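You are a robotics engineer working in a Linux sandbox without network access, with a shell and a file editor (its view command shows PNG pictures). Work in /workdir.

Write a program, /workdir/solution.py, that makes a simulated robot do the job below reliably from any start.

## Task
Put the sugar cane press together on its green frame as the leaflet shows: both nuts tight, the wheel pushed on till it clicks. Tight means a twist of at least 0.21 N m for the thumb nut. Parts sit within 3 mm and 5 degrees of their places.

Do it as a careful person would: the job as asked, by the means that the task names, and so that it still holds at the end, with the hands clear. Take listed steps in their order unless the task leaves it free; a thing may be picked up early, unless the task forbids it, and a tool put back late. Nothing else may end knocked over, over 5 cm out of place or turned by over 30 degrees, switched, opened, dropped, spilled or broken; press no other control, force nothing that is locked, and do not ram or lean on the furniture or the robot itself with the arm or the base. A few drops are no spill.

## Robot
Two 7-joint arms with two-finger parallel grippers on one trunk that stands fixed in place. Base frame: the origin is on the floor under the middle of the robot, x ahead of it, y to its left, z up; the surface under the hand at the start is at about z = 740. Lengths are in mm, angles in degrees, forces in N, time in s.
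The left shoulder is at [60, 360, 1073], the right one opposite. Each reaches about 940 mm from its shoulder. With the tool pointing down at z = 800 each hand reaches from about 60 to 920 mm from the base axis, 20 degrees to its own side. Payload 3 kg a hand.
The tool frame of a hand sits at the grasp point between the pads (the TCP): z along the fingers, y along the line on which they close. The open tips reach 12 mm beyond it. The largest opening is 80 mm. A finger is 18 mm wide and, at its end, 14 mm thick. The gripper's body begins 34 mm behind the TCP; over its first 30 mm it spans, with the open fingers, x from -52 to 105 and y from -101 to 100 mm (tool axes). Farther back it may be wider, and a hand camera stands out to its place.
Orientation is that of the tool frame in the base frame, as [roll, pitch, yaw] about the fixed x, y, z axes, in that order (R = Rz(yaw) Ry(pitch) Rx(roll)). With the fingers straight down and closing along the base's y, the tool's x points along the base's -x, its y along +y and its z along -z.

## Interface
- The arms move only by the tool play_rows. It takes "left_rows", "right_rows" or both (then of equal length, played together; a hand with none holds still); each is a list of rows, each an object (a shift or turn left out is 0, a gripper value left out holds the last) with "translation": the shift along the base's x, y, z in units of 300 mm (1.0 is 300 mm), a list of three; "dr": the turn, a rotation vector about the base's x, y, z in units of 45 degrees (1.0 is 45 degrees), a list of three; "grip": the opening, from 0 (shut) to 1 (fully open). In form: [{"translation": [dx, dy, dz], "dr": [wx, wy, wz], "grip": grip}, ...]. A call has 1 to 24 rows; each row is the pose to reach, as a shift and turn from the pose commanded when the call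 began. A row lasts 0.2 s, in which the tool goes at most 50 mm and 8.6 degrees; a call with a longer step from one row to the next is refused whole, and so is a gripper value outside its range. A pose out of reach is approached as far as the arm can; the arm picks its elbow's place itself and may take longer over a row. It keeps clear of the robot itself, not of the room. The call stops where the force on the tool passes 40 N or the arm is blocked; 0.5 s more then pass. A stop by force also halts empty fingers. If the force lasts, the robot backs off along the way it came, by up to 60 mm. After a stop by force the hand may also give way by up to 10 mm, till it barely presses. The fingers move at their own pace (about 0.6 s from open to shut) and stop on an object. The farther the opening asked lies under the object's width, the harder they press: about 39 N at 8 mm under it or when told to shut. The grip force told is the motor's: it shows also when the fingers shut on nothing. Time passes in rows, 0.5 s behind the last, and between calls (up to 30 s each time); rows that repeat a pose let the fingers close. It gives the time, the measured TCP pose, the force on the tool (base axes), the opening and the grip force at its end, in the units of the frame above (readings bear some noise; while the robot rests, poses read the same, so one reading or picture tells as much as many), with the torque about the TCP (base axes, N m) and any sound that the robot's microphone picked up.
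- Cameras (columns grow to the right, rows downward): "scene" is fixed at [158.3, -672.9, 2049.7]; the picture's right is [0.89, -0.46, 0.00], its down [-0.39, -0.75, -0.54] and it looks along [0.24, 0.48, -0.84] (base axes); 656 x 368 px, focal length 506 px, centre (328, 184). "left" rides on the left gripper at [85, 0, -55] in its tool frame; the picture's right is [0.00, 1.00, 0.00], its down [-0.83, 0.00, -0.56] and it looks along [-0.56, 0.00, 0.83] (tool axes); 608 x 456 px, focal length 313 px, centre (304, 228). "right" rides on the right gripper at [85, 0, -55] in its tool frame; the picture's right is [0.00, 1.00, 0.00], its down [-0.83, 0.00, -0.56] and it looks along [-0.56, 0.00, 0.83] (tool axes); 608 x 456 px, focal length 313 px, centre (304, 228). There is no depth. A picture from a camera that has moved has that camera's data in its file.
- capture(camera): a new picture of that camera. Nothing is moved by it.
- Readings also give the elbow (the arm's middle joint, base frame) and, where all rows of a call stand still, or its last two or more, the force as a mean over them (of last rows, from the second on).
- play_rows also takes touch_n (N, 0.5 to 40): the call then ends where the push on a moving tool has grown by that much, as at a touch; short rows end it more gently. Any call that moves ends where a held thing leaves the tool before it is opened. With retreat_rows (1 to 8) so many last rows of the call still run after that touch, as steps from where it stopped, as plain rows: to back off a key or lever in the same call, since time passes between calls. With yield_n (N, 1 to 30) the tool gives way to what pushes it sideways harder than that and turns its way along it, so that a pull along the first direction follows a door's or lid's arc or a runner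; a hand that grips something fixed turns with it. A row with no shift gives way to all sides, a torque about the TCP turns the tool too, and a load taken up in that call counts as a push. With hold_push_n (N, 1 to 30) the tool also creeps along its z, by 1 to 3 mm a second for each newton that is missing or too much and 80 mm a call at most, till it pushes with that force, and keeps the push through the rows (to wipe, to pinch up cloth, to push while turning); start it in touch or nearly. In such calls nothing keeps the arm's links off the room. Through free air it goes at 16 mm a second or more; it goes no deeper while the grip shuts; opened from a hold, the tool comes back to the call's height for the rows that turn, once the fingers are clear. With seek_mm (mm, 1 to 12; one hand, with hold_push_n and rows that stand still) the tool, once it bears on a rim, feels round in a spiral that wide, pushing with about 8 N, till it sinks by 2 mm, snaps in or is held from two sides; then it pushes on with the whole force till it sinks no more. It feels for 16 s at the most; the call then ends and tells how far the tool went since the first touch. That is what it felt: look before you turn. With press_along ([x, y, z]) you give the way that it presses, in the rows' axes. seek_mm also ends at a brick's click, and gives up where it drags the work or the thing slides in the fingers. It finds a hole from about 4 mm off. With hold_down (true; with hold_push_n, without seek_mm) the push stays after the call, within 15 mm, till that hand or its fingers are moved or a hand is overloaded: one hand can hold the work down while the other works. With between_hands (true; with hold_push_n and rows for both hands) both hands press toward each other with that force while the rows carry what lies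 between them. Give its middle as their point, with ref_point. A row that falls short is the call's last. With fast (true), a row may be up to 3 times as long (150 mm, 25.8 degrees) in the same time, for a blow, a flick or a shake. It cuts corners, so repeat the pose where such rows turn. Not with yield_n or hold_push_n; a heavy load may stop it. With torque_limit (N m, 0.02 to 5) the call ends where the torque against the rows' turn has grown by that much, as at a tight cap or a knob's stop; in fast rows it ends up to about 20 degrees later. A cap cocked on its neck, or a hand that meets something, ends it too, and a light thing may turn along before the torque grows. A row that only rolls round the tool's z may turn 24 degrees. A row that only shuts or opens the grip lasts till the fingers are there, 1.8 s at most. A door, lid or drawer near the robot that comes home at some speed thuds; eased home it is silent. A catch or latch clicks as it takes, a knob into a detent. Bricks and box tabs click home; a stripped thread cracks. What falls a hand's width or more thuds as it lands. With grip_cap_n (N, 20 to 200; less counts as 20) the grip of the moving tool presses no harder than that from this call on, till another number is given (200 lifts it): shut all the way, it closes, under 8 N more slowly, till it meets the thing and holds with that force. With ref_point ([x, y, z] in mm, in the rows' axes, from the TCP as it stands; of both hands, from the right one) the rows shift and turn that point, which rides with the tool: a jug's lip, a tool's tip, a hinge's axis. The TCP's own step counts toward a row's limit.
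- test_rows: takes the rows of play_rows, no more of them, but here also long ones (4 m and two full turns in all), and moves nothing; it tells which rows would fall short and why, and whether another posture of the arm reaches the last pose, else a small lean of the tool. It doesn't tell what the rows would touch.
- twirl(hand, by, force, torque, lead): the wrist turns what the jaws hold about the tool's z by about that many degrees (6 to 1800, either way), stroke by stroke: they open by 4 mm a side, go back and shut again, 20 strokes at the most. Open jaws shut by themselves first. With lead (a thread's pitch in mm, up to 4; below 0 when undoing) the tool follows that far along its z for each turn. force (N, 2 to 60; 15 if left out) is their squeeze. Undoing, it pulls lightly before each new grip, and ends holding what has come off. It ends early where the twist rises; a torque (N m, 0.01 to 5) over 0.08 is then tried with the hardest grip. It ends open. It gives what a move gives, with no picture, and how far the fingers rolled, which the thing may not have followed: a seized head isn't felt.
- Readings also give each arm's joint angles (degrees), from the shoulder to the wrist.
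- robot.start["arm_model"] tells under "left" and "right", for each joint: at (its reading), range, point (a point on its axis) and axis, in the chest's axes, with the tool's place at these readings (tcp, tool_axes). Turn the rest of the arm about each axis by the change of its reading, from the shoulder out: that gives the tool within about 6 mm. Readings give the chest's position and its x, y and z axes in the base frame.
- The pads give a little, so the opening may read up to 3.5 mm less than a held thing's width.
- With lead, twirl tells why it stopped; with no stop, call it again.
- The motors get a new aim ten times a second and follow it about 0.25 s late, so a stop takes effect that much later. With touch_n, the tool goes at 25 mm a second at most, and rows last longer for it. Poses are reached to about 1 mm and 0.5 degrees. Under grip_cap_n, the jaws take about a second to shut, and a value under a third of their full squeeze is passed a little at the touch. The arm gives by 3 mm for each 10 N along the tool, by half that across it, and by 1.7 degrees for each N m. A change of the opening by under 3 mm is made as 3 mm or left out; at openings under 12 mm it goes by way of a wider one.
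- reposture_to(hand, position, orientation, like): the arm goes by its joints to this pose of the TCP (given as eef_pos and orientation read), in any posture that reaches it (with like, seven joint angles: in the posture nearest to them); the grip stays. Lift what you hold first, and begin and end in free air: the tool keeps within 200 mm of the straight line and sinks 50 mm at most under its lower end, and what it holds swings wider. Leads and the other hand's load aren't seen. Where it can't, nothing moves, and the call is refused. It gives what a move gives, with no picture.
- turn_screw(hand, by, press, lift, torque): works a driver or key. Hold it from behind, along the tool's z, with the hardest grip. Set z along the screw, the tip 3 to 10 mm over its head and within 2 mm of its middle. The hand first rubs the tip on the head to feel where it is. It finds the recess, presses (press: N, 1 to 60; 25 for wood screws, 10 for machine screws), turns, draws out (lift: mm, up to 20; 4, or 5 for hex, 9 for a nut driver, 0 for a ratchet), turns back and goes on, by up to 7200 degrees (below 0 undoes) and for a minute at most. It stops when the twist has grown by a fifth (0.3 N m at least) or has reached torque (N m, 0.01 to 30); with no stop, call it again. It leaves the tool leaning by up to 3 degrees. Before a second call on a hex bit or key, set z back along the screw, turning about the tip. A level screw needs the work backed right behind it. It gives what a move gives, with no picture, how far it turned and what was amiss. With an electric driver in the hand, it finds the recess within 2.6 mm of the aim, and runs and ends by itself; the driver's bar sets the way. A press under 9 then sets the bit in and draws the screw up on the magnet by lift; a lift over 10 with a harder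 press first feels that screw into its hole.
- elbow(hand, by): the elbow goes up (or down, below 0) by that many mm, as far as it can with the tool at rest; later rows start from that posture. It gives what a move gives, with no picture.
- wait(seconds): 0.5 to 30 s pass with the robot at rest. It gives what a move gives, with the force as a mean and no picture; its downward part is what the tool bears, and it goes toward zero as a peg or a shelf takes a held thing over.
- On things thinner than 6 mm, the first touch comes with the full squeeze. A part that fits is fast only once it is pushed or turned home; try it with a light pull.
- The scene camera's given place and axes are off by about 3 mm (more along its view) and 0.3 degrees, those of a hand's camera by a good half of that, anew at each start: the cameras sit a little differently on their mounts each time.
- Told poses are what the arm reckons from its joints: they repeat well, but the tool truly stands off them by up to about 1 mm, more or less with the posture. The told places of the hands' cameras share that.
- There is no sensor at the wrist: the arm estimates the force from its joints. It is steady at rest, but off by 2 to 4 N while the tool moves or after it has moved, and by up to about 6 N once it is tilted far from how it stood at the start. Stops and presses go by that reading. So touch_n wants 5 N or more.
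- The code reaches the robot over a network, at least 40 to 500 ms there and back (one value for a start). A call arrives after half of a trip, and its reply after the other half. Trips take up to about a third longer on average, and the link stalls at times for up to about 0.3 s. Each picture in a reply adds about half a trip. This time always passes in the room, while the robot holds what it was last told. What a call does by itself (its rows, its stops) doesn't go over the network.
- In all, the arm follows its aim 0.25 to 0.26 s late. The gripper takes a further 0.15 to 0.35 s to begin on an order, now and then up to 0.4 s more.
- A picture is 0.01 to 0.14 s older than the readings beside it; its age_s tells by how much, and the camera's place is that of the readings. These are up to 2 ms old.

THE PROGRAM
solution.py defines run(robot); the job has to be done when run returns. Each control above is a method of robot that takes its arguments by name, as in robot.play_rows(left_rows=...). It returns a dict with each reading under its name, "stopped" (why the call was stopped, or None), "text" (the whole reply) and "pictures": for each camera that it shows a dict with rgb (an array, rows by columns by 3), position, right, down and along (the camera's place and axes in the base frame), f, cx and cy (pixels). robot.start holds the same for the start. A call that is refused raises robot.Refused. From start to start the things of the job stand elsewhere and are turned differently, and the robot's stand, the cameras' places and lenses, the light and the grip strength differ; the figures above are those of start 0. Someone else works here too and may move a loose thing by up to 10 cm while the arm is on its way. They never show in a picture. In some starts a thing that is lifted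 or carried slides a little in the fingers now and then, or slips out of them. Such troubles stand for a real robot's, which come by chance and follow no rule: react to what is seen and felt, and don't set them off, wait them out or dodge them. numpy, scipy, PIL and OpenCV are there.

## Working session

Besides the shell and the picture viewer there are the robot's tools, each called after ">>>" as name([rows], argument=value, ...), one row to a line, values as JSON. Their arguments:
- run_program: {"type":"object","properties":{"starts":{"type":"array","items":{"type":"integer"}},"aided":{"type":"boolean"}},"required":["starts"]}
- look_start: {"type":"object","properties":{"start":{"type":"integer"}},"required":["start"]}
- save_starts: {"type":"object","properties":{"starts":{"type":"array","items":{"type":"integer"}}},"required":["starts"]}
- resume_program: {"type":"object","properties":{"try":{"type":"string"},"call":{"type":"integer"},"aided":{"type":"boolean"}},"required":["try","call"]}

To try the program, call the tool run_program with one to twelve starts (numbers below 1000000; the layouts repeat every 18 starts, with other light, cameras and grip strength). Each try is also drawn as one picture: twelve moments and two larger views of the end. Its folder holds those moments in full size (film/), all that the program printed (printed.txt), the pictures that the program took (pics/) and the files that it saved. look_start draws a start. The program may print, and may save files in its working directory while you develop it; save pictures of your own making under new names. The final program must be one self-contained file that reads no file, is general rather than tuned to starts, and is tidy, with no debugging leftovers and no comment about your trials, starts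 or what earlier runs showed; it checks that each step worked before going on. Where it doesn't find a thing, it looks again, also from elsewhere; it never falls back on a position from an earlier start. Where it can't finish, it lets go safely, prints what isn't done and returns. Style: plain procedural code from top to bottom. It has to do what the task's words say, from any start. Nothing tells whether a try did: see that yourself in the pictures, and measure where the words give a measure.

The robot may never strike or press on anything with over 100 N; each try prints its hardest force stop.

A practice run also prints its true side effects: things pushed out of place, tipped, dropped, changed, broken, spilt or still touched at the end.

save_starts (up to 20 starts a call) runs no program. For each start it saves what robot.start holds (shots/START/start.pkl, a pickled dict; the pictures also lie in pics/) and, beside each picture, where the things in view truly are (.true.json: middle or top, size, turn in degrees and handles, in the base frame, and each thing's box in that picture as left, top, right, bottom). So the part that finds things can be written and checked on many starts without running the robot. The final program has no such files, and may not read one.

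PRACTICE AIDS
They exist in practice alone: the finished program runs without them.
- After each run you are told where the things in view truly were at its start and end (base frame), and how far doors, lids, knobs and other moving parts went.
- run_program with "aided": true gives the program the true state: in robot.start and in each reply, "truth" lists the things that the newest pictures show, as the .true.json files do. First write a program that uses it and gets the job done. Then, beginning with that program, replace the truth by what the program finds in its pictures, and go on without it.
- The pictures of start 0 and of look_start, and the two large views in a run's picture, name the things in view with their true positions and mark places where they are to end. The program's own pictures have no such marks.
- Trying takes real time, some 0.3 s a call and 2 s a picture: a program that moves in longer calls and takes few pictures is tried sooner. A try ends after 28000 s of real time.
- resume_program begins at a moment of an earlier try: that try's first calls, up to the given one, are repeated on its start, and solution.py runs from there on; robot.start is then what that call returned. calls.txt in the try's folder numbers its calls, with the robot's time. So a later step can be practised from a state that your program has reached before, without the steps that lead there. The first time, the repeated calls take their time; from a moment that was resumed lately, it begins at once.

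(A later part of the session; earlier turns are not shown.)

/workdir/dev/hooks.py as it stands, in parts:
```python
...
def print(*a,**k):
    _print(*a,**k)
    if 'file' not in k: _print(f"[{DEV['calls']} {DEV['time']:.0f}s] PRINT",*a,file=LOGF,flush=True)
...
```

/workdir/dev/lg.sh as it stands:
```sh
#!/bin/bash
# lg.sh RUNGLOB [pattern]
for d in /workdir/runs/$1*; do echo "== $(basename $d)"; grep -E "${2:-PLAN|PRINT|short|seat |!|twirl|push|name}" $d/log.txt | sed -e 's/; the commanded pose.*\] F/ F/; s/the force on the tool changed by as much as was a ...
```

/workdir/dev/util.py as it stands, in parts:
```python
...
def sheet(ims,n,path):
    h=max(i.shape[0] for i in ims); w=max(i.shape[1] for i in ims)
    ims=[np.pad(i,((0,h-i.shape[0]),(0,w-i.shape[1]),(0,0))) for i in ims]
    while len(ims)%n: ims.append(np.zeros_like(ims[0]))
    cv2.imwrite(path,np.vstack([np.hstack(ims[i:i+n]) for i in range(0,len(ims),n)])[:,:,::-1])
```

>>> run_program(starts=[0,2,9], aided=true)

```text
start 0: the program ran to its end; ended at 200 s after 95 calls; force stops 0; side effects: none; picture: runs/018_start0/film.png
truly, at the start (base frame, mm): juice pan middle [415.0, 75.0, 755.0], turned 179.0 degrees; strainer middle [455.0, 485.0, 758.0], turned -139.0 degrees; plain roller middle [631.0, 286.0, 776.0], turned -103.0 degrees; drive roller middle [704.0, 256.0, 776.0], turned -103.0 degrees; bronze bearing middle [684.0, -94.0, 764.0], turned -138.0 degrees; nylon bearing middle [454.0, -73.0, 755.0], turned -153.0 degrees; bronze bearing middle [525.0, 155.0, 764.0], turned 36.0 degrees; nylon bearing middle [610.0, -170.0, 755.0], turned -105.0 degrees; finger guard middle [703.0, 11.0, 753.0], turned -57.0 degrees; top plate middle [407.0, -294.0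, 754.0], turned -90.0 degrees; thumb nut middle [413.0, 340.0, 748.0], turned 12.0 degrees; thumb nut middle [510.0, -108.0, 748.0], turned -114.0 degrees; hand wheel middle [567.0, -315.0, 772.0], turned -64.0 degrees; roller rest middle [666.0, 262.0, 759.0], turned -103.0 degrees; guard stand middle [700.0, -290.0, 754.0], turned -90.0 degrees
truly, at the end (base frame, mm): juice pan middle [610.0, 43.0, 773.0], turned 88.0 degrees; strainer middle [455.0, 485.0, 758.0], turned -139.0 degrees; plain roller middle [631.0, 286.0, 776.0], turned -103.0 degrees; drive roller middle [704.0, 256.0, 776.0], turned -103.0 degrees; bronze bearing middle [684.0, -94.0, 764.0], turned -138.0 degrees; nylon bearing middle [454.0, -73.0, 755.0], turned -153.0 degrees; bronze bearing middle [525.0, 155.0, 764.0], turned 36.0 degrees; nylon bearing middle [610.0, -170.0, 755.0], turned -105.0 degrees; finger guard middle [861.0, 464.0, 753.0], turned 133.0 degrees; top plate middle [407.0, -294.0, 754.0], turned -90.0 degrees; thumb nut middle [413.0, 340.0, 748.0], turned 12.0 degrees; thumb nut middle [510.0, -108.0, 748.0], turned -114.0 degrees; hand wheel middle [567.0, -315.0, 772.0], turned -64.0 degrees; guard stand middle [700.0, -290.0, 754.0], turned -90.0 degrees; leaflet middle [892.0, -50.0, 873.0], turned -88.0 degrees; roller rest middle [666.0, 262.0, 759.0], turned -103.0 degrees
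Setback: the pan is out of the fingers.
Setback: the pan is not to be seen.
Setback: the pan is not to be seen.
Setback: the pan is not to be seen.
Setback: the pan is not to be seen.
Setback: the pan is not to be seen.

start 2: the program ran to its end; ended at 1125 s after 383 calls; force stops 0; side effects: none; picture: runs/018_start2/film.png
truly, at the start (base frame, mm): juice pan middle [364.0, 201.0, 755.0], turned -91.0 degrees; strainer middle [386.0, 395.0, 758.0], turned 146.0 degrees; plain roller middle [518.0, 306.0, 776.0], turned -100.0 degrees; drive roller middle [593.0, 279.0, 776.0], turned -100.0 degrees; bronze bearing middle [320.0, 5.0, 764.0], turned 114.0 degrees; nylon bearing middle [317.0, -61.0, 755.0], turned 147.0 degrees; bronze bearing middle [619.0, -266.0, 764.0], turned -65.0 degrees; nylon bearing middle [634.0, -96.0, 755.0], turned 58.0 degrees; finger guard middle [683.0, -321.0, 755.0], turned 48.0 degrees; top plate middle [308.0, -265.0, 754.0], turned -84.0 degrees; thumb nut middle [320.0, 96.0, 748.0], turned 77.0 degrees; thumb nut middle [379.0, 104.0, 748.0], turned -161.0 degrees; hand wheel middle [468.0, -347.0, 772.0], turned -60.0 degrees; leaflet middle [789.0, 57.0, 873.0], turned -93.0 degrees; roller rest middle [554.0, 283.0, 759.0], turned -100.0 degrees; guard stand middle [639.0, -385.0, 754.0], turned -67.0 degrees
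truly, at the end (base frame, mm): juice pan middle [479.0, -10.0, 767.0], turned -90.0 degrees; strainer middle [476.0, -10.0, 774.0], turned 90.0 degrees; plain roller middle [515.0, 6.0, 825.0], turned -180.0 degrees; drive roller middle [515.0, -6.0, 877.0], turned 1.0 degrees; nylon bearing middle [515.0, -73.0, 890.0], turned 90.0 degrees; bronze bearing middle [515.0, -74.0, 851.0], turned 90.0 degrees; finger guard middle [461.0, -9.0, 852.0], turned 90.0 degrees; top plate middle [516.0, -9.0, 919.0], turned -90.0 degrees; thumb nut middle [541.0, -73.0, 921.0], turned -22.0 degrees; thumb nut middle [489.0, 53.0, 921.0], turned 173.0 degrees; hand wheel middle [516.0, -126.0, 874.0], turned 166.0 degrees; guard stand middle [639.0, -384.0, 754.0], turned -67.0 degrees; leaflet middle [789.0, 57.0, 873.0], turned -93.0 degrees
Setback: the top plate is not where it was.

start 9: the program ran to its end; ended at 1220 s after 447 calls; force stops 2, the hardest at 40 N; side effects: none; picture: runs/018_start9/film.png
truly, at the start (base frame, mm): juice pan middle [419.0, 323.0, 755.0], turned 101.0 degrees; strainer middle [465.0, 551.0, 758.0], turned -9.0 degrees; plain roller middle [567.0, 353.0, 776.0], turned -83.0 degrees; drive roller middle [646.0, 350.0, 776.0], turned -83.0 degrees; bronze bearing middle [530.0, -93.0, 764.0], turned 6.0 degrees; nylon bearing middle [619.0, -93.0, 755.0], turned -150.0 degrees; bronze bearing middle [357.0, -278.0, 764.0], turned -74.0 degrees; nylon bearing middle [349.0, 176.0, 755.0], turned -163.0 degrees; finger guard middle [759.0, -192.0, 760.0], turned 94.0 degrees; top plate middle [401.0, -138.0, 754.0], turned -111.0 degrees; thumb nut middle [394.0, 60.0, 748.0], turned -91.0 degrees;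 thumb nut middle [718.0, 14.0, 748.0], turned -4.0 degrees; hand wheel middle [495.0, -335.0, 772.0], turned -5.0 degrees; roller rest middle [608.0, 342.0, 759.0], turned -83.0 degrees; guard stand middle [650.0, -240.0, 754.0], turned -90.0 degrees
truly, at the end (base frame, mm): juice pan middle [529.0, 91.0, 767.0], turned 90.0 degrees; strainer middle [527.0, 91.0, 774.0], turned -90.0 degrees; plain roller middle [565.0, 107.0, 825.0], turned 180.0 degrees; drive roller middle [565.0, 94.0, 877.0], turned 1.0 degrees; bronze bearing middle [565.0, 27.0, 851.0], turned -90.0 degrees; nylon bearing middle [565.0, 27.0, 890.0], turned -89.0 degrees; finger guard middle [511.0, 90.0, 852.0], turned 90.0 degrees; top plate middle [566.0, 91.0, 919.0], turned -90.0 degrees; thumb nut middle [591.0, 27.0, 921.0], turned -7.0 degrees; thumb nut middle [539.0, 153.0, 921.0], turned 147.0 degrees; hand wheel middle [566.0, -26.0, 874.0], turned 1.0 degrees; guard stand middle [650.0, -240.0, 754.0], turned -90.0 degrees; leaflet middle [871.0, 17.0, 873.0], turned -89.0 degrees; roller rest middle [608.0, 342.0, 759.0], turned -83.0 degrees
Setback: the pan is not where it was.
Setback: the top plate is out of the fingers.
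Setback: the wheel is out of the fingers.
Setback: the wheel is out of the fingers.
```

```bash
cd /workdir; dev/lg.sh 018 "PRINT|short|!|fast|  nut|Error" 175 | grep -v "short -0.7" | grep -v "touch F"
```

```text
== 018_start0
[23 64s]  ! refused reposture_to it found no way there; nothing moved
[23 64s]  ! refused reposture_to it found no way there; nothing moved
[25 69s]  ! refused reposture_to it found no way there; nothing moved
[47 130s]  ! reposture_to left {} stopped (left hand): the held thing left the tool F [3.2, -0.1, -0.8] w 0.0  
[47 130s] PRINT Setback: the pan is out of the fingers.
[56 142s] PRINT Setback: the pan is not to be seen.
[65 156s] PRINT Setback: the pan is not to be seen.
[74 171s] PRINT Setback: the pan is not to be seen.
[83 185s] PRINT Setback: the pan is not to be seen.
[92 199s] PRINT Setback: the pan is not to be seen.
== 018_start2
[51 129s] fast True
[78 178s] short 1.17 [ 0.9 -0.1  1.2]
[78 178s] fast True
[103 224s] fast True
[125 272s] fast True
[146 315s] fast True
[170 360s] short 1.25 [ 0.7 -0.4  1.2]
[170 360s] fast True
[193 408s] fast True
[215 450s] fast True
[251 527s] fast True
[260 541s] PRINT Setback: the top plate is not where it was.
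[291 593s] fast True
[314 630s] short 1.16 [1.2 0.7 1.2]
[317 699s]  ! twirl left {'by': 1800, 'force': 35, 'torque': 0.45, 'lead': 1.25} None [] F [-1.0, 0.9, 0.5] w 45.2 1040.0 [489.2, 52.9, 932.3]
[318 762s]  ! twirl left {'by': 1800, 'force': 35, 'torque': 0.45, 'lead': 1.25} None [] F [-0.4, 1.8, -1.0] w 44.3 900.0 [489.0, 53.1, 929.4]
[319 799s]  ! twirl left {'by': 1800, 'force': 35, 'torque': 0.45, 'lead': 1.25} the twist at the wrist rose to the torque asked for [] F [0.4, 0.1, -0.8] w 44.3 256.0 [489.1,
[320 809s]  ! twirl left {'by': 120, 'force': 35, 'torque': 0.6, 'lead': 1.25} None [] F [-0.5, -1.7, 1.5] w 44.1 120.0 [489.5, 52.8, 929.9]
[321 809s]   nut [([489.0, 53.0, 921.0], 174.0)]
[322 826s]  ! twirl left {'by': 120, 'force': 35, 'torque': 0.8, 'lead': 1.25} None [] F [0.3, 0.3, -0.1] w 45.2 120.0 [489.6, 52.8, 929.7]
[323 826s]   nut [([489.0, 53.0, 921.0], 174.0)]
[324 843s]  ! twirl left {'by': 120, 'force': 35, 'torque': 1.0, 'lead': 1.25} None [] F [0.5, 0.2, 1.4] w 45.2 120.0 [489.4, 53.7, 929.8]
[325 843s]   nut [([489.0, 53.0, 921.0], 173.0)]
[326 860s]  ! twirl left {'by': 120, 'force': 35, 'torque': 1.4, 'lead': 1.25} None [] F [0.7, 1.1, 0.9] w 45.2 120.0 [488.6, 53.3, 929.6]
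[327 860s]   nut [([489.0, 53.0, 921.0], 173.0)]
[327 860s] fast True
[352 903s] short 6.98 [-0.  -1.2  7. ]
[356 974s]  ! twirl right {'by': 1800, 'force': 35, 'torque': 0.45, 'lead': 1.25} None [] F [-0.9, 0.0, 0.2] w 45.4 1090.0 [540.5, -73.0, 930.5]
[357 1039s]  ! twirl right {'by': 1800, 'force': 35, 'torque': 0.45, 'lead': 1.25} None [] F [-1.0, 1.1, -0.3] w 45.4 900.0 [540.6, -73.3, 926.8]
[358 1078s]  ! twirl right {'by': 1800, 'force': 35, 'torque': 0.45, 'lead': 1.25} the twist at the wrist rose to the torque asked for [] F [-0.7, 0.3, -1.0] w 45.4 334.0 [540
[358 1078s] fast True
[380 1120s]  ! right {'hold_push_n': 18, 'press_along': [np.float64(-0.0023775893386252696), np.float64(0.9999946387309747), np.float64(0.0022515723937927027)]} None ['heard: 
[380 1120s] fast True
== 018_start9
[36 112s] PRINT Setback: the pan is not where it was.
[66 170s] fast True
[92 219s] short 1.29 [-0.3  0.4  1.3]
[92 219s] fast True
[115 263s] fast True
[141 313s] fast True
[163 354s] short 70.01 [ 0.1  0.  70. ]
[164 359s] fast True
[185 399s] short 1.8 [-0.   0.8  1.8]
[185 399s] fast True
[210 445s] fast True
[233 490s] fast True
[269 566s] fast True
[283 589s]  ! reposture_to left {} stopped (left hand): the held thing left the tool F [0.5, 1.8, 1.3] w 0.0  
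[283 589s] PRINT Setback: the top plate is out of the fingers.
[310 637s] fast True
[333 674s] short 6.5 [0.2 0.1 6.5]
[337 743s]  ! twirl left {'by': 1800, 'force': 35, 'torque': 0.45, 'lead': 1.25} None [] F [-0.4, 1.7, 1.8] w 44.1 1050.0 [538.7, 152.9, 929.2]
[338 786s]  ! twirl left {'by': 1800, 'force': 35, 'torque': 0.45, 'lead': 1.25} the force on the tool passed its limit at 40 N (the readings are from after the stop) F [1.3, 
[339 813s]  ! twirl left {'by': 120, 'force': 35, 'torque': 0.6, 'lead': 1.25} the force on the tool passed its limit at 40 N (the readings are from after the stop) F [0.4, 1.
[340 813s]   nut [([539.0, 153.0, 923.0], 152.0)]
[341 830s]  ! twirl left {'by': 120, 'force': 35, 'torque': 0.8, 'lead': 1.25} None [] F [1.7, 1.3, 0.8] w 44.1 120.0 [537.9, 153.5, 927.0]
[342 830s]   nut [([539.0, 153.0, 922.0], 28.0)]
[343 846s]  ! twirl left {'by': 120, 'force': 35, 'torque': 1.0, 'lead': 1.25} None [] F [0.6, 1.2, 2.0] w 45.5 120.0 [539.5, 152.1, 927.1]
[344 846s]   nut [([539.0, 153.0, 922.0], -91.0)]
[345 863s]  ! twirl left {'by': 120, 'force': 35, 'torque': 1.4, 'lead': 1.25} None [] F [1.1, 1.4, 1.1] w 45.1 120.0 [538.9, 153.5, 926.8]
[346 863s]   nut [([539.0, 153.0, 921.0], 147.0)]
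[346 863s] fast False
[368 903s] short -0.49 [ 0.3 -0.8 -0.5]
[371 972s]  ! twirl left {'by': 1800, 'force': 35, 'torque': 0.45, 'lead': 1.25} None [] F [0.3, 1.7, 1.3] w 44.1 1120.0 [590.5, 26.9, 933.3]
[372 1035s]  ! twirl left {'by': 1800, 'force': 35, 'torque': 0.45, 'lead': 1.25} None [] F [0.8, 1.4, 2.0] w 44.1 900.0 [590.7, 26.8, 929.1]
[373 1062s]  ! twirl left {'by': 1800, 'force': 35, 'torque': 0.45, 'lead': 1.25} the twist at the wrist rose to the torque asked for [] F [0.4, 1.4, 1.4] w 43.8 162.0 [590.9,
[373 1062s] fast True
[387 1092s]  ! reposture_to right {} stopped (right hand): the held thing left the tool F [-1.3, 0.2, -0.1] w 0.0  
[387 1092s] PRINT Setback: the wheel is out of the fingers.
[407 1133s]  ! reposture_to right {} stopped (right hand): the held thing left the tool F [-2.6, -0.9, 0.4] w 0.0  
[407 1133s] PRINT Setback: the wheel is out of the fingers.
[443 1211s]  ! right {'hold_push_n': 18, 'press_along': [np.float64(-0.00114786080105572), np.float64(0.999999016104971), np.float64(0.0008063526968977564)]} None [] F [-3.0, 
[444 1215s]  ! right {'hold_push_n': 30, 'press_along': [np.float64(-0.00114786080105572), np.float64(0.999999016104971), np.float64(0.0008063526968977564)]} None ['heard: sna
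[444 1215s] fast True
```

```bash
cd /workdir
sed -n '42,47p' runs/018_start0/calls.txt; grep -E "^\[(4[0-7]) " runs/018_start0/log.txt | cut -c1-120; sed -n '278,283p;382,387p;402,407p' runs/018_start9/calls.txt | tr '\n' ';'; grep -E "^\[(28[0-3]|29[0-3]|38[4-7]|39[3-6]|40[4-7]|41[3-7]) " runs/018_start9/log.txt | grep -E "hold|found|PLAN" | cut -c1-120; python - <<'EOF'
import cv2,glob,numpy as np
f=sorted(glob.glob('/workdir/runs/018_start0/pics/*.png'))
print(len(f),[x[-14:] for x in f[-18:]])
import sys; sys.path.insert(0,'/workdir/dev')
from util import sheet
sheet([cv2.imread(x)[::-1,::-1,::-1] for x in f[-20:-14]],3,'/tmp/a.png')
EOF
```

```text
42 121.9 s play_rows
43 124.0 s play_rows
44 124.1 s capture
45 126.0 s reposture_to
46 129.1 s reposture_to
47 130.3 s reposture_to
[40 118s]   again pan [ 0.1 -1.   0.2  0.3 -0.1  0.1] 0.6 true[ 0.4  0.6 -0.3] tilt0
[40 118s]   again pan [-0.3  0.2  0.3  0.2  0.2  0. ] 0.61 true[ 0.7  0.5 -0.6] tilt0
[44 124s]   hold pan [ 0.1 -0.   0.2  0.  -0.9 -0. ] 0.58 true[ 1.3  0.6 -1.6] tilt1
[47 130s]  ! reposture_to left {} stopped (left hand): the held thing left the tool; the commanded pose is now the measu
[47 130s] PRINT Setback: the pan is out of the fingers.
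278 579.8 s capture;279 582.5 s play_rows;280 584.0 s play_rows;281 586.2 s play_rows;282 586.5 s capture;283 588.6 s reposture_to;382 1081.7 s capture;383 1084.6 s play_rows;384 1086.6 s play_rows;385 1088.8 s play_rows;386 1089.1 s capture;387 1092.3 s reposture_to;402 1123.1 s capture;403 1126.2 s play_rows;404 1128.1 s play_rows;405 1130.3 s play_rows;406 1130.7 s capture;407 1133.2 s reposture_to;[282 586s]   hold top plate [ 0.1 -0.   0.4  0.  -0.3 -0. ] 0.74 true[ 0.3 -0.2 -0.7] tilt0
[292 602s] found top plate [ 407.9 -140.2  742. ] 0.67
[292 602s] PLAN top plate l#2 c2.7 o14 b110 t0 > l#2 c2.1 o14 b110 t0 cpu122
[386 1089s]   hold wheel [ 0.   0.  -0.6  0.2  0.1 -0. ] 0.48 true[-0.2 -0.8  0.3] tilt0
[396 1106s] found wheel [ 472.1 -143.7  742.1] 0.74
[396 1106s] PLAN wheel r#4 c2.2 o14 b110 t0 > r#4 c2.4 o14 b110 t90 cpu139
[406 1130s]   hold wheel [-0.3  0.  -0.8 -0.1  0.3  0.2] 0.5 true[-0.3 -0.2 -0. ] tilt0
[416 1146s] found wheel [ 470.1 -151.5  742.1] 0.77
[416 1146s] PLAN wheel r#4 c2.2 o14 b110 t0 > r#4 c2.4 o14 b110 t90 cpu145
36 ['/071_right.png', '/073_right.png', '/076_right.png', '/078_right.png', 's/082_left.png', 's/084_left.png', 's/086_left.png', 's/089_left.png', '/092_right.png', '/094_right.png', '/097_right.png', '/099_right.png', 's/102_left.png', 's/105_left.png', 's/107_left.png', 's/109_left.png', '/113_right.png', '/115_right.png']
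```

View /tmp/a.png

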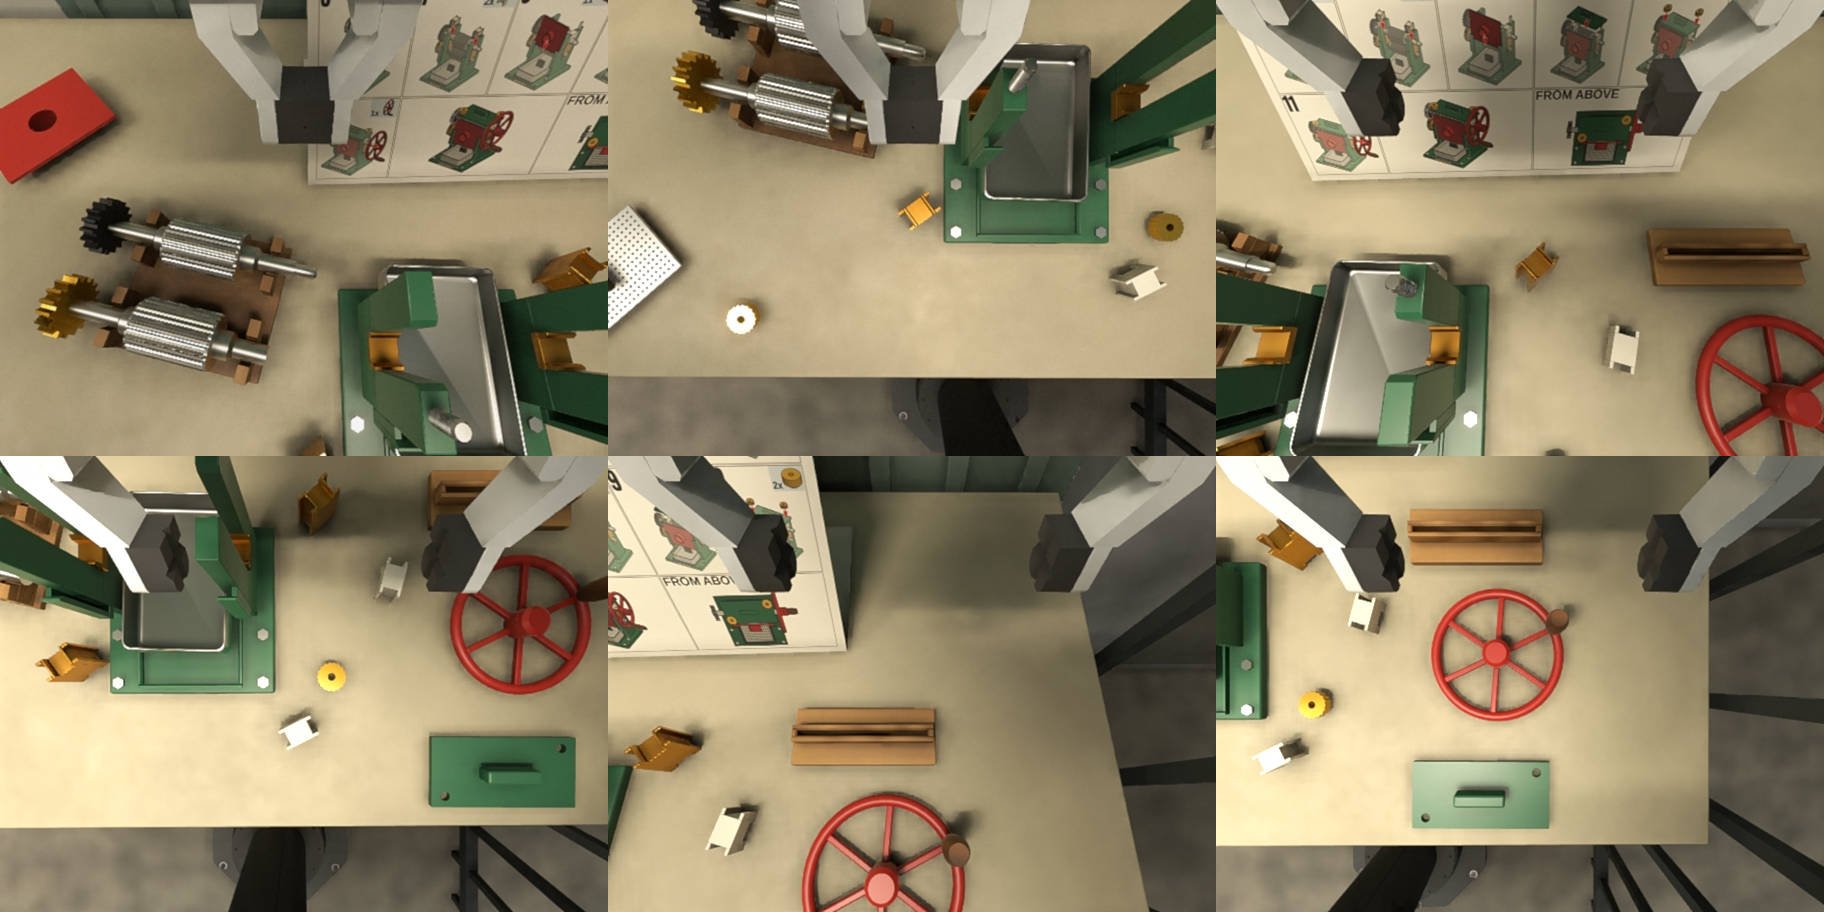

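```bash
cd /workdir; wc -l src/*.py; cat src/10_geometry.py src/20_models.py src/25_kinds.py
```

```text
  142 src/10_geometry.py
   86 src/20_models.py
   49 src/25_kinds.py
  106 src/30_fit.py
  146 src/35_search.py
   49 src/40_arm.py
   89 src/42_hand.py
   66 src/45_grips.py
   94 src/50_room.py
  190 src/55_plan.py
   93 src/60_moves.py
  119 src/65_look.py
  186 src/70_handle.py
   80 src/90_run.py
 1495 total
import itertools

import cv2
import numpy as np
from scipy.spatial import ConvexHull, cKDTree
from scipy.spatial.transform import Rotation


# ---------------------------------------------------------------- poses (4 x 4 matrices, mm and degrees)

def shift(x=0.0, y=0.0, z=0.0):
    pose = np.eye(4)
    pose[:3, 3] = x, y, z
    return pose


def turn(x=0.0, y=0.0, z=0.0):
    """The turn by the rotation vector (x, y, z)."""
    pose = np.eye(4)
    pose[:3, :3] = cv2.Rodrigues(np.radians([x, y, z]).astype(float))[0]
    return pose


def inverse(pose):
    back = np.eye(4)
    back[:3, :3] = pose[:3, :3].T
    back[:3, 3] = -pose[:3, :3].T @ pose[:3, 3]
    return back


def apply(pose, points):
    return np.asarray(points, float) @ pose[:3, :3].T + pose[:3, 3]


def turn_vector(pose):
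    return Rotation.from_matrix(pose[:3, :3]).as_rotvec(degrees=True)


def apart(a, b):
    """How far two poses are apart: (mm, degrees)."""
    return np.linalg.norm(a[:3, 3] - b[:3, 3]), np.linalg.norm(turn_vector(inverse(a) @ b))


def heading(pose):
    return np.degrees(np.arctan2(pose[1, 0], pose[0, 0]))


def unit(vectors):
    return vectors / (np.linalg.norm(vectors, axis=-1, keepdims=True) + 1e-12)


# ---------------------------------------------------------------- shapes: unions of convex solids

def box(xs, ys, zs):
    return np.array(list(itertools.product(xs, ys, zs)), float)


def lathe(profile, axis=2, at=(0, 0, 0), sides=24):
    """Corner points of a convex turned solid; the profile lists (radius, place along the axis)."""
    angles = np.arange(sides) * 2 * np.pi / sides
    rings = [np.c_[r * np.cos(angles), r * np.sin(angles), np.full(sides, h)] for r, h in profile]
    return np.roll(np.vstack(rings), axis + 1, axis=1) + at


def rounded(half_x, half_y, radius, z):
    """Corner points of a level rectangle with rounded corners."""
    arc = lathe([(radius, z)], sides=16)
    return np.vstack([arc + (sx * (half_x - radius), sy * (half_y - radius), 0) for sx in (1, -1) for sy in (1, -1)])


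def rings(profile, axis=2, at=(0, 0, 0), count=20):
    """Edge samples round the inner corners of a turned profile, which has the material on its left."""
    out, up, rows = lathe([(1, 0)], axis, sides=count), np.eye(3)[axis], []
    normals = [out * dh - up * dr for dr, dh in unit(np.diff(profile, axis=0))]
    for (r, h), before, after in zip(profile[1:], normals, normals[1:]):
        rows.append(np.hstack([out * r + up * h + at, np.cross(up, out), before, after]))
    return np.vstack(rows)


def hole(radius, height, facing=1, **place):
    """Edge samples of a hole's rim on a face."""
    return rings([(radius + 1, height), (radius, height), (radius, height - facing)][::facing], **place)


def planes_of(points):
    planes = ConvexHull(points).equations
    return planes[np.unique(planes.round(4) + 0.0, axis=0, return_index=True)[1]]


def depth_in(solids, points):
    """For each point, how deep it lies in the solid that it is deepest in (below 0: outside all)."""
    return np.max([-(points @ s[:, :3].T + s[:, 3]).max(1) for s in solids], axis=0)


def hull_edges(points, spacing):
    """Samples of a convex solid's edges, as rows of point, tangent and the normals of the two faces."""
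    hull = ConvexHull(points)
    normals, rows = hull.equations[:, :3], []
    for i, neighbours in enumerate(hull.neighbors):
        for k, j in enumerate(neighbours):
            if j > i and normals[i] @ normals[j] < 0.9999:
                a, b = points[np.delete(hull.simplices[i], k)]
                count = max(1, round(np.linalg.norm(b - a) / spacing))
                along = (np.arange(count)[:, None] + 0.5) / count
                rows.append(np.hstack([a + along * (b - a), np.tile(np.r_[unit(b - a), normals[i], normals[j]], (count, 1))]))
    return np.vstack(rows)


def hull_skin(points, spacing):
    """Points spread over a convex solid's faces."""
    patches = []
    for corners in points[ConvexHull(points).simplices]:
        count = int(np.ptp(corners, axis=0).max() / spacing * 1.5) + 1
        u, v = np.triu_indices(count + 1)
        patches.append(np.c_[u, v - u, count - v] / count @ corners)
    skin = np.vstack(patches)
    return skin[np.unique((skin / spacing).round(), axis=0, return_index=True)[1]]


def shape(pieces, spacing, marks=(), bare=()):
    """A thing's model: convex solids, points on their skin, and samples of the edges that a camera can see.
    marks are further edges, bare are further solids whose own edges don't show."""
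    solids = [planes_of(p) for p in [*pieces, *bare]]
    edges = np.vstack([np.empty((0, 12))] + [hull_edges(p, spacing) for p in pieces])
    point, first, second = edges[:, :3], edges[:, 6:9], edges[:, 9:]
    keep = depth_in(solids, point + 0.1 * unit(first + second)) < 0.05
    for face, other in ((first, second), (second, first)):
        onward = point + 0.4 * unit(other - face * (face * other).sum(1, keepdims=True))
        keep &= (depth_in(solids, onward - 0.02 * face) < 0) | (depth_in(solids, onward + 0.02 * face) > 0)
    edges = np.vstack([edges[keep], *marks])
    skin = np.vstack([hull_skin(p, 1.4 * spacing) for p in [*pieces, *bare]])
    skin = skin[depth_in(solids, skin) < 0.1]
    corners = np.vstack([*pieces, *bare])
    corners = corners[ConvexHull(corners).vertices]
    middle = (corners.min(0) + corners.max(0)) / 2
    return dict(pieces=[*pieces, *bare], solids=solids, edges=edges, corners=corners, skin=np.vstack([skin, corners]),
                middle=middle, radius=np.linalg.norm(corners - middle, axis=1).max())


def thinned(rows, count):
    """At most so many of the rows, evenly picked."""
    return rows[np.unique(np.arange(count) * len(rows) // count)] if len(rows) else rows


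# ---------------------------------------------------------------- the press and its parts
# The frame's axes: the origin is on the table under the middle of the rollers, x points away from the guard's side,
# y toward the gears, z up. Each part's axes are the frame's when it is in place, but for the wheel's (z along its hub).

BOTH = (1, -1)


def frame_shape():
    pieces = [box((-121.5, 55.7), (-87.5, 87.5), (0, 10)), box((-115.4, -113), (-50.5, 50.5), (10, 16.5)),
              box((41, 43.4), (-50.5, 50.5), (10, 16.5))]
    for s in BOTH:
        side, bush = (s * 56.3, s * 69.7), (s * 52.5, s * 73.5)
        pieces += [box((-115.4, 43.4), (s * 50.5, s * 52.9), (10, 16.5)), box((-39.7, 39.7), side, (10, 69.5)),
                   box((-12.6, 12.6), bush, (69.5, 76)), box((-46.3, -39.7), (s * 66, s * 69.7), (54.5, 114)),
                   np.vstack([box((-50.6, -46.3), side, (54.5, 114)), box((-50.6, -49.4), side, (119,))]),
                   lathe([(4, 164), (4, 186.5), (2.8, 188)], at=(-s * 26, s * 63, 0), sides=16)]
        pieces += [lathe([(6.2, 10), (6.2, 15)], at=(x, s * 76, 0), sides=6) for x in (-110, -60)]
        for t in BOTH:
            pieces += [np.vstack([box((t * 12.6, t * 39.7), side, (69.5, 161)), box((t * 15.6, t * 39.7), side, (164,))]),
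                       box((t * 8.5, t * 12.6), bush, (76, 85))]
    return shape(pieces, 3)


def pan_shape():
    walls = [box((s * 72, s * 74), (-44, 44), (1, 29.8)) for s in BOTH] + [box((-70, 70), (s * 46, s * 47.8), (1, 29.8)) for s in BOTH]
    rim = hull_edges(np.vstack([rounded(74.2, 48.1, 7.5, 30), rounded(74.2, 48.1, 7.5, 0)]), 3)
    foot = hull_edges(np.vstack([rounded(74.9 - d, 48.8 - d, 8 - d, z) for d, z in ((4, 0), (2, 0.5), (0.5, 2), (0, 4), (0, 30))]), 3)
    return shape([], 3, [rim[rim[:, 2] > 29], foot[foot[:, 2] < 5]], walls + [box((-71, 71), (-45, 45), (0, 2))])


def strainer_shape():
    legs = [box((-57, 57), (s * 37.5, s * 39.5), (0, 10.5)) for s in BOTH]
    return shape([box((-69, 69), (-43, 43), (10.5, 12.8)), box((-3.9, 3.9), (-15.7, 15.7), (12.8, 36))], 3, bare=legs)


def roller_shape(end, tip=()):
    profiles = [[(24.3, -35), (24.3, 35)], [(8, -52), (12, -48.5), (12, 48.5), (8, 52)], [(8, -end), (8, 98)],
                [(26, 98), (26, 111.5)], *tip]
    return shape([lathe(profile, 1) for profile in profiles], 3)


def bearing_shape(height, notch, floor):
    pieces = [box((-12, 12), (-10.5, 10.5), (notch, floor))]
    for s in BOTH:
        pieces += [box((s * 8.5, s * 12), (-10.5, 10.5), (0, height))]
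        pieces += [box((s * 12, s * 18), (t * 7.6, t * 10.5), (0, height)) for t in BOTH]
    return shape(pieces, 2)


def guard_shape():
    rims = [hole(16, 2.5, axis=0, count=30), rings([(16, -20), (16, -24.5), (19, -24.5), (19, -20)], 0, count=30)]
    model = shape([box((-2.5, 2.5), (-65, 65), (-50, 50))], 3, rims, [lathe([(18.8, -2.5), (18.8, -24.5)], 0)])
    return dict(model, skin=np.vstack([model["skin"][np.hypot(*model["skin"][:, 1:].T) > 16], rims[0][:, :3]]))


def plate_shape():
    holes = [hole(5, 8, at=(-s * 26, s * 63, 0)) for s in BOTH]
    return shape([box((-38, 38), (-78, 78), (0, 8)), box((-7, 7), (-28, 28), (8, 28))], 3, holes)


def nut_shape():
    return shape([lathe([(14.6, 5), (14.6, 16)], sides=30), lathe([(8.8, 0), (8.8, 5)])], 2, [hole(4.2, 16), hole(4.2, 0, -1)])


def wheel_shape():
    pieces = [lathe([(15.1, 0), (15.1, 30), (11.1, 34)]), lathe([(7, 11), (11, 35), (11, 52), (8, 64)], at=(70, 0, 0))]
    pieces += [apply(turn(z=60 * k), lathe([(3.8, 13), (3.8, 66)], 0, (0, 0, 5.8), 12)) for k in range(6)]
    rim = [apply(turn(z=20 * k), lathe([(5, -13), (5, 13)], 1, (69.5, 0, 5.8), 8)) for k in range(18)]
    round_it = np.radians(np.arange(0, 391, 30))
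    return shape(pieces, 4, [rings(np.c_[70 + 5.7 * np.cos(round_it), 5.8 + 5.7 * np.sin(round_it)], count=72)], rim)


def rest_shape():
    horns = [box((x + t * 10.3, x + t * 26), (s * 58, s * 68), (6, 38)) for x in (39, -39) for s in BOTH for t in BOTH]
    return shape([box((-66, 66), (-75, 75), (0, 6)), *horns], 4)


def stand_shape():
    return shape([box((-30, 30), (-75, 75), (0, 10))] + [box((s * 3.1, s * 8.4), (-70, 70), (10, 27)) for s in BOTH], 4)


def leaflet_shape():
    sheet = np.vstack([box((-97, -94), (-210, 210), (4,)), box((51, 54), (-210, 210), (265,))])
    return shape([sheet], 7, bare=[np.vstack([box((-90, 96), (-200, 200), (0,)), box((20,), (-200, 200), (190,))])])


def resting(model, tip=np.eye(4), height=0.0):
    """The pose of a thing that is tipped like this and lies on the table (or so far above it), over the origin."""
    x, y, _ = apply(tip, model["middle"])
    return shift(-x, -y, height - apply(tip, model["corners"])[:, 2].min()) @ tip


def kind(model, colour, alike=(), tips=(), lies=((np.eye(4), 0),), play=0.0, accent=None, faces_robot=False):
    """alike: the turns that leave it looking the same. lies: how it usually lies, as (tip, height over the table);
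    tips: how it may lie after a fall. play: how many degrees and mm it may be off such a pose.
    accent: a second colour and the places that have it."""
    rests = [resting(model, *lie) for lie in lies]
    sizes = [ConvexHull(piece).area for piece in model["pieces"]]
    places = np.vstack([thinned(hull_skin(0.6 * piece + 0.4 * piece.mean(0), 3), 1 + int(60 * size / sum(sizes)))
                        for piece, size in zip(model["pieces"], sizes)])
    if accent:
        places = places[np.linalg.norm(places - accent[1].mean(0), axis=1) > 22]
    return dict(model=model, colour=colour, paint=[(colour, places)] + [accent] * bool(accent), alike=[np.eye(4), *alike],
                rests=rests, falls=rests + [resting(model, tip) for tip in tips], play=play, faces_robot=faces_robot)


def catalogue():
    half, gear = turn(z=180), lathe([(19, 105)], 1, sides=12)
    over = shift(z=24) @ turn(x=180) @ shift(z=-24)
    down, up = turn(y=-90), turn(y=90)
    guard_lies = [(down, 0), (turn(y=20) @ down, 0), (turn(x=18) @ down, 0), (up, 0), (up, 25), (turn(y=15) @ up, 0),
                  (turn(x=15) @ up, 0), (np.eye(4), 0), (np.eye(4), 10)]
    on_rest, rolled = [(np.eye(4), 10)], [turn(y=a) for a in range(15, 360, 15)]
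    return {
        "frame": kind(frame_shape(), "green", faces_robot=True),
        "leaflet": kind(leaflet_shape(), "pale", faces_robot=True),
        "rest": kind(rest_shape(), "wood", alike=[half]),
        "stand": kind(stand_shape(), "wood", alike=[half]),
        "pan": kind(pan_shape(), "pale", alike=[half]),
        "strainer": kind(strainer_shape(), "pale", alike=[half]),
        "plain roller": kind(roller_shape(81), "pale", rolled, [np.eye(4)], on_rest, accent=("brass", gear)),
        "drive roller": kind(roller_shape(85, [[(4, -106), (6, -103), (6, -85)]]), "pale", rolled, [np.eye(4)], on_rest,
                             accent=("dark", gear)),
        "bronze bearing": kind(bearing_shape(48, 7, 41), "brass", [half, over, half @ over], [turn(x=90), turn(y=90)]),
        "nylon bearing": kind(bearing_shape(29, 9, 29), "pale", [half], [turn(x=90), turn(y=90), turn(x=180)]),
        "guard": kind(guard_shape(), "red", alike=[turn(x=180)], lies=guard_lies, tips=[turn(x=90)], play=12),
        "top plate": kind(plate_shape(), "green", alike=[half]),
        "nut": kind(nut_shape(), "brass", [turn(z=a) for a in range(30, 360, 30)], [turn(x=180), turn(x=90)]),
        "wheel": kind(wheel_shape(), "red", accent=("wood", lathe([(5, 45), (5, 60)], at=(70, 0, 0), sides=6))),
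    }


KINDS = catalogue()
```

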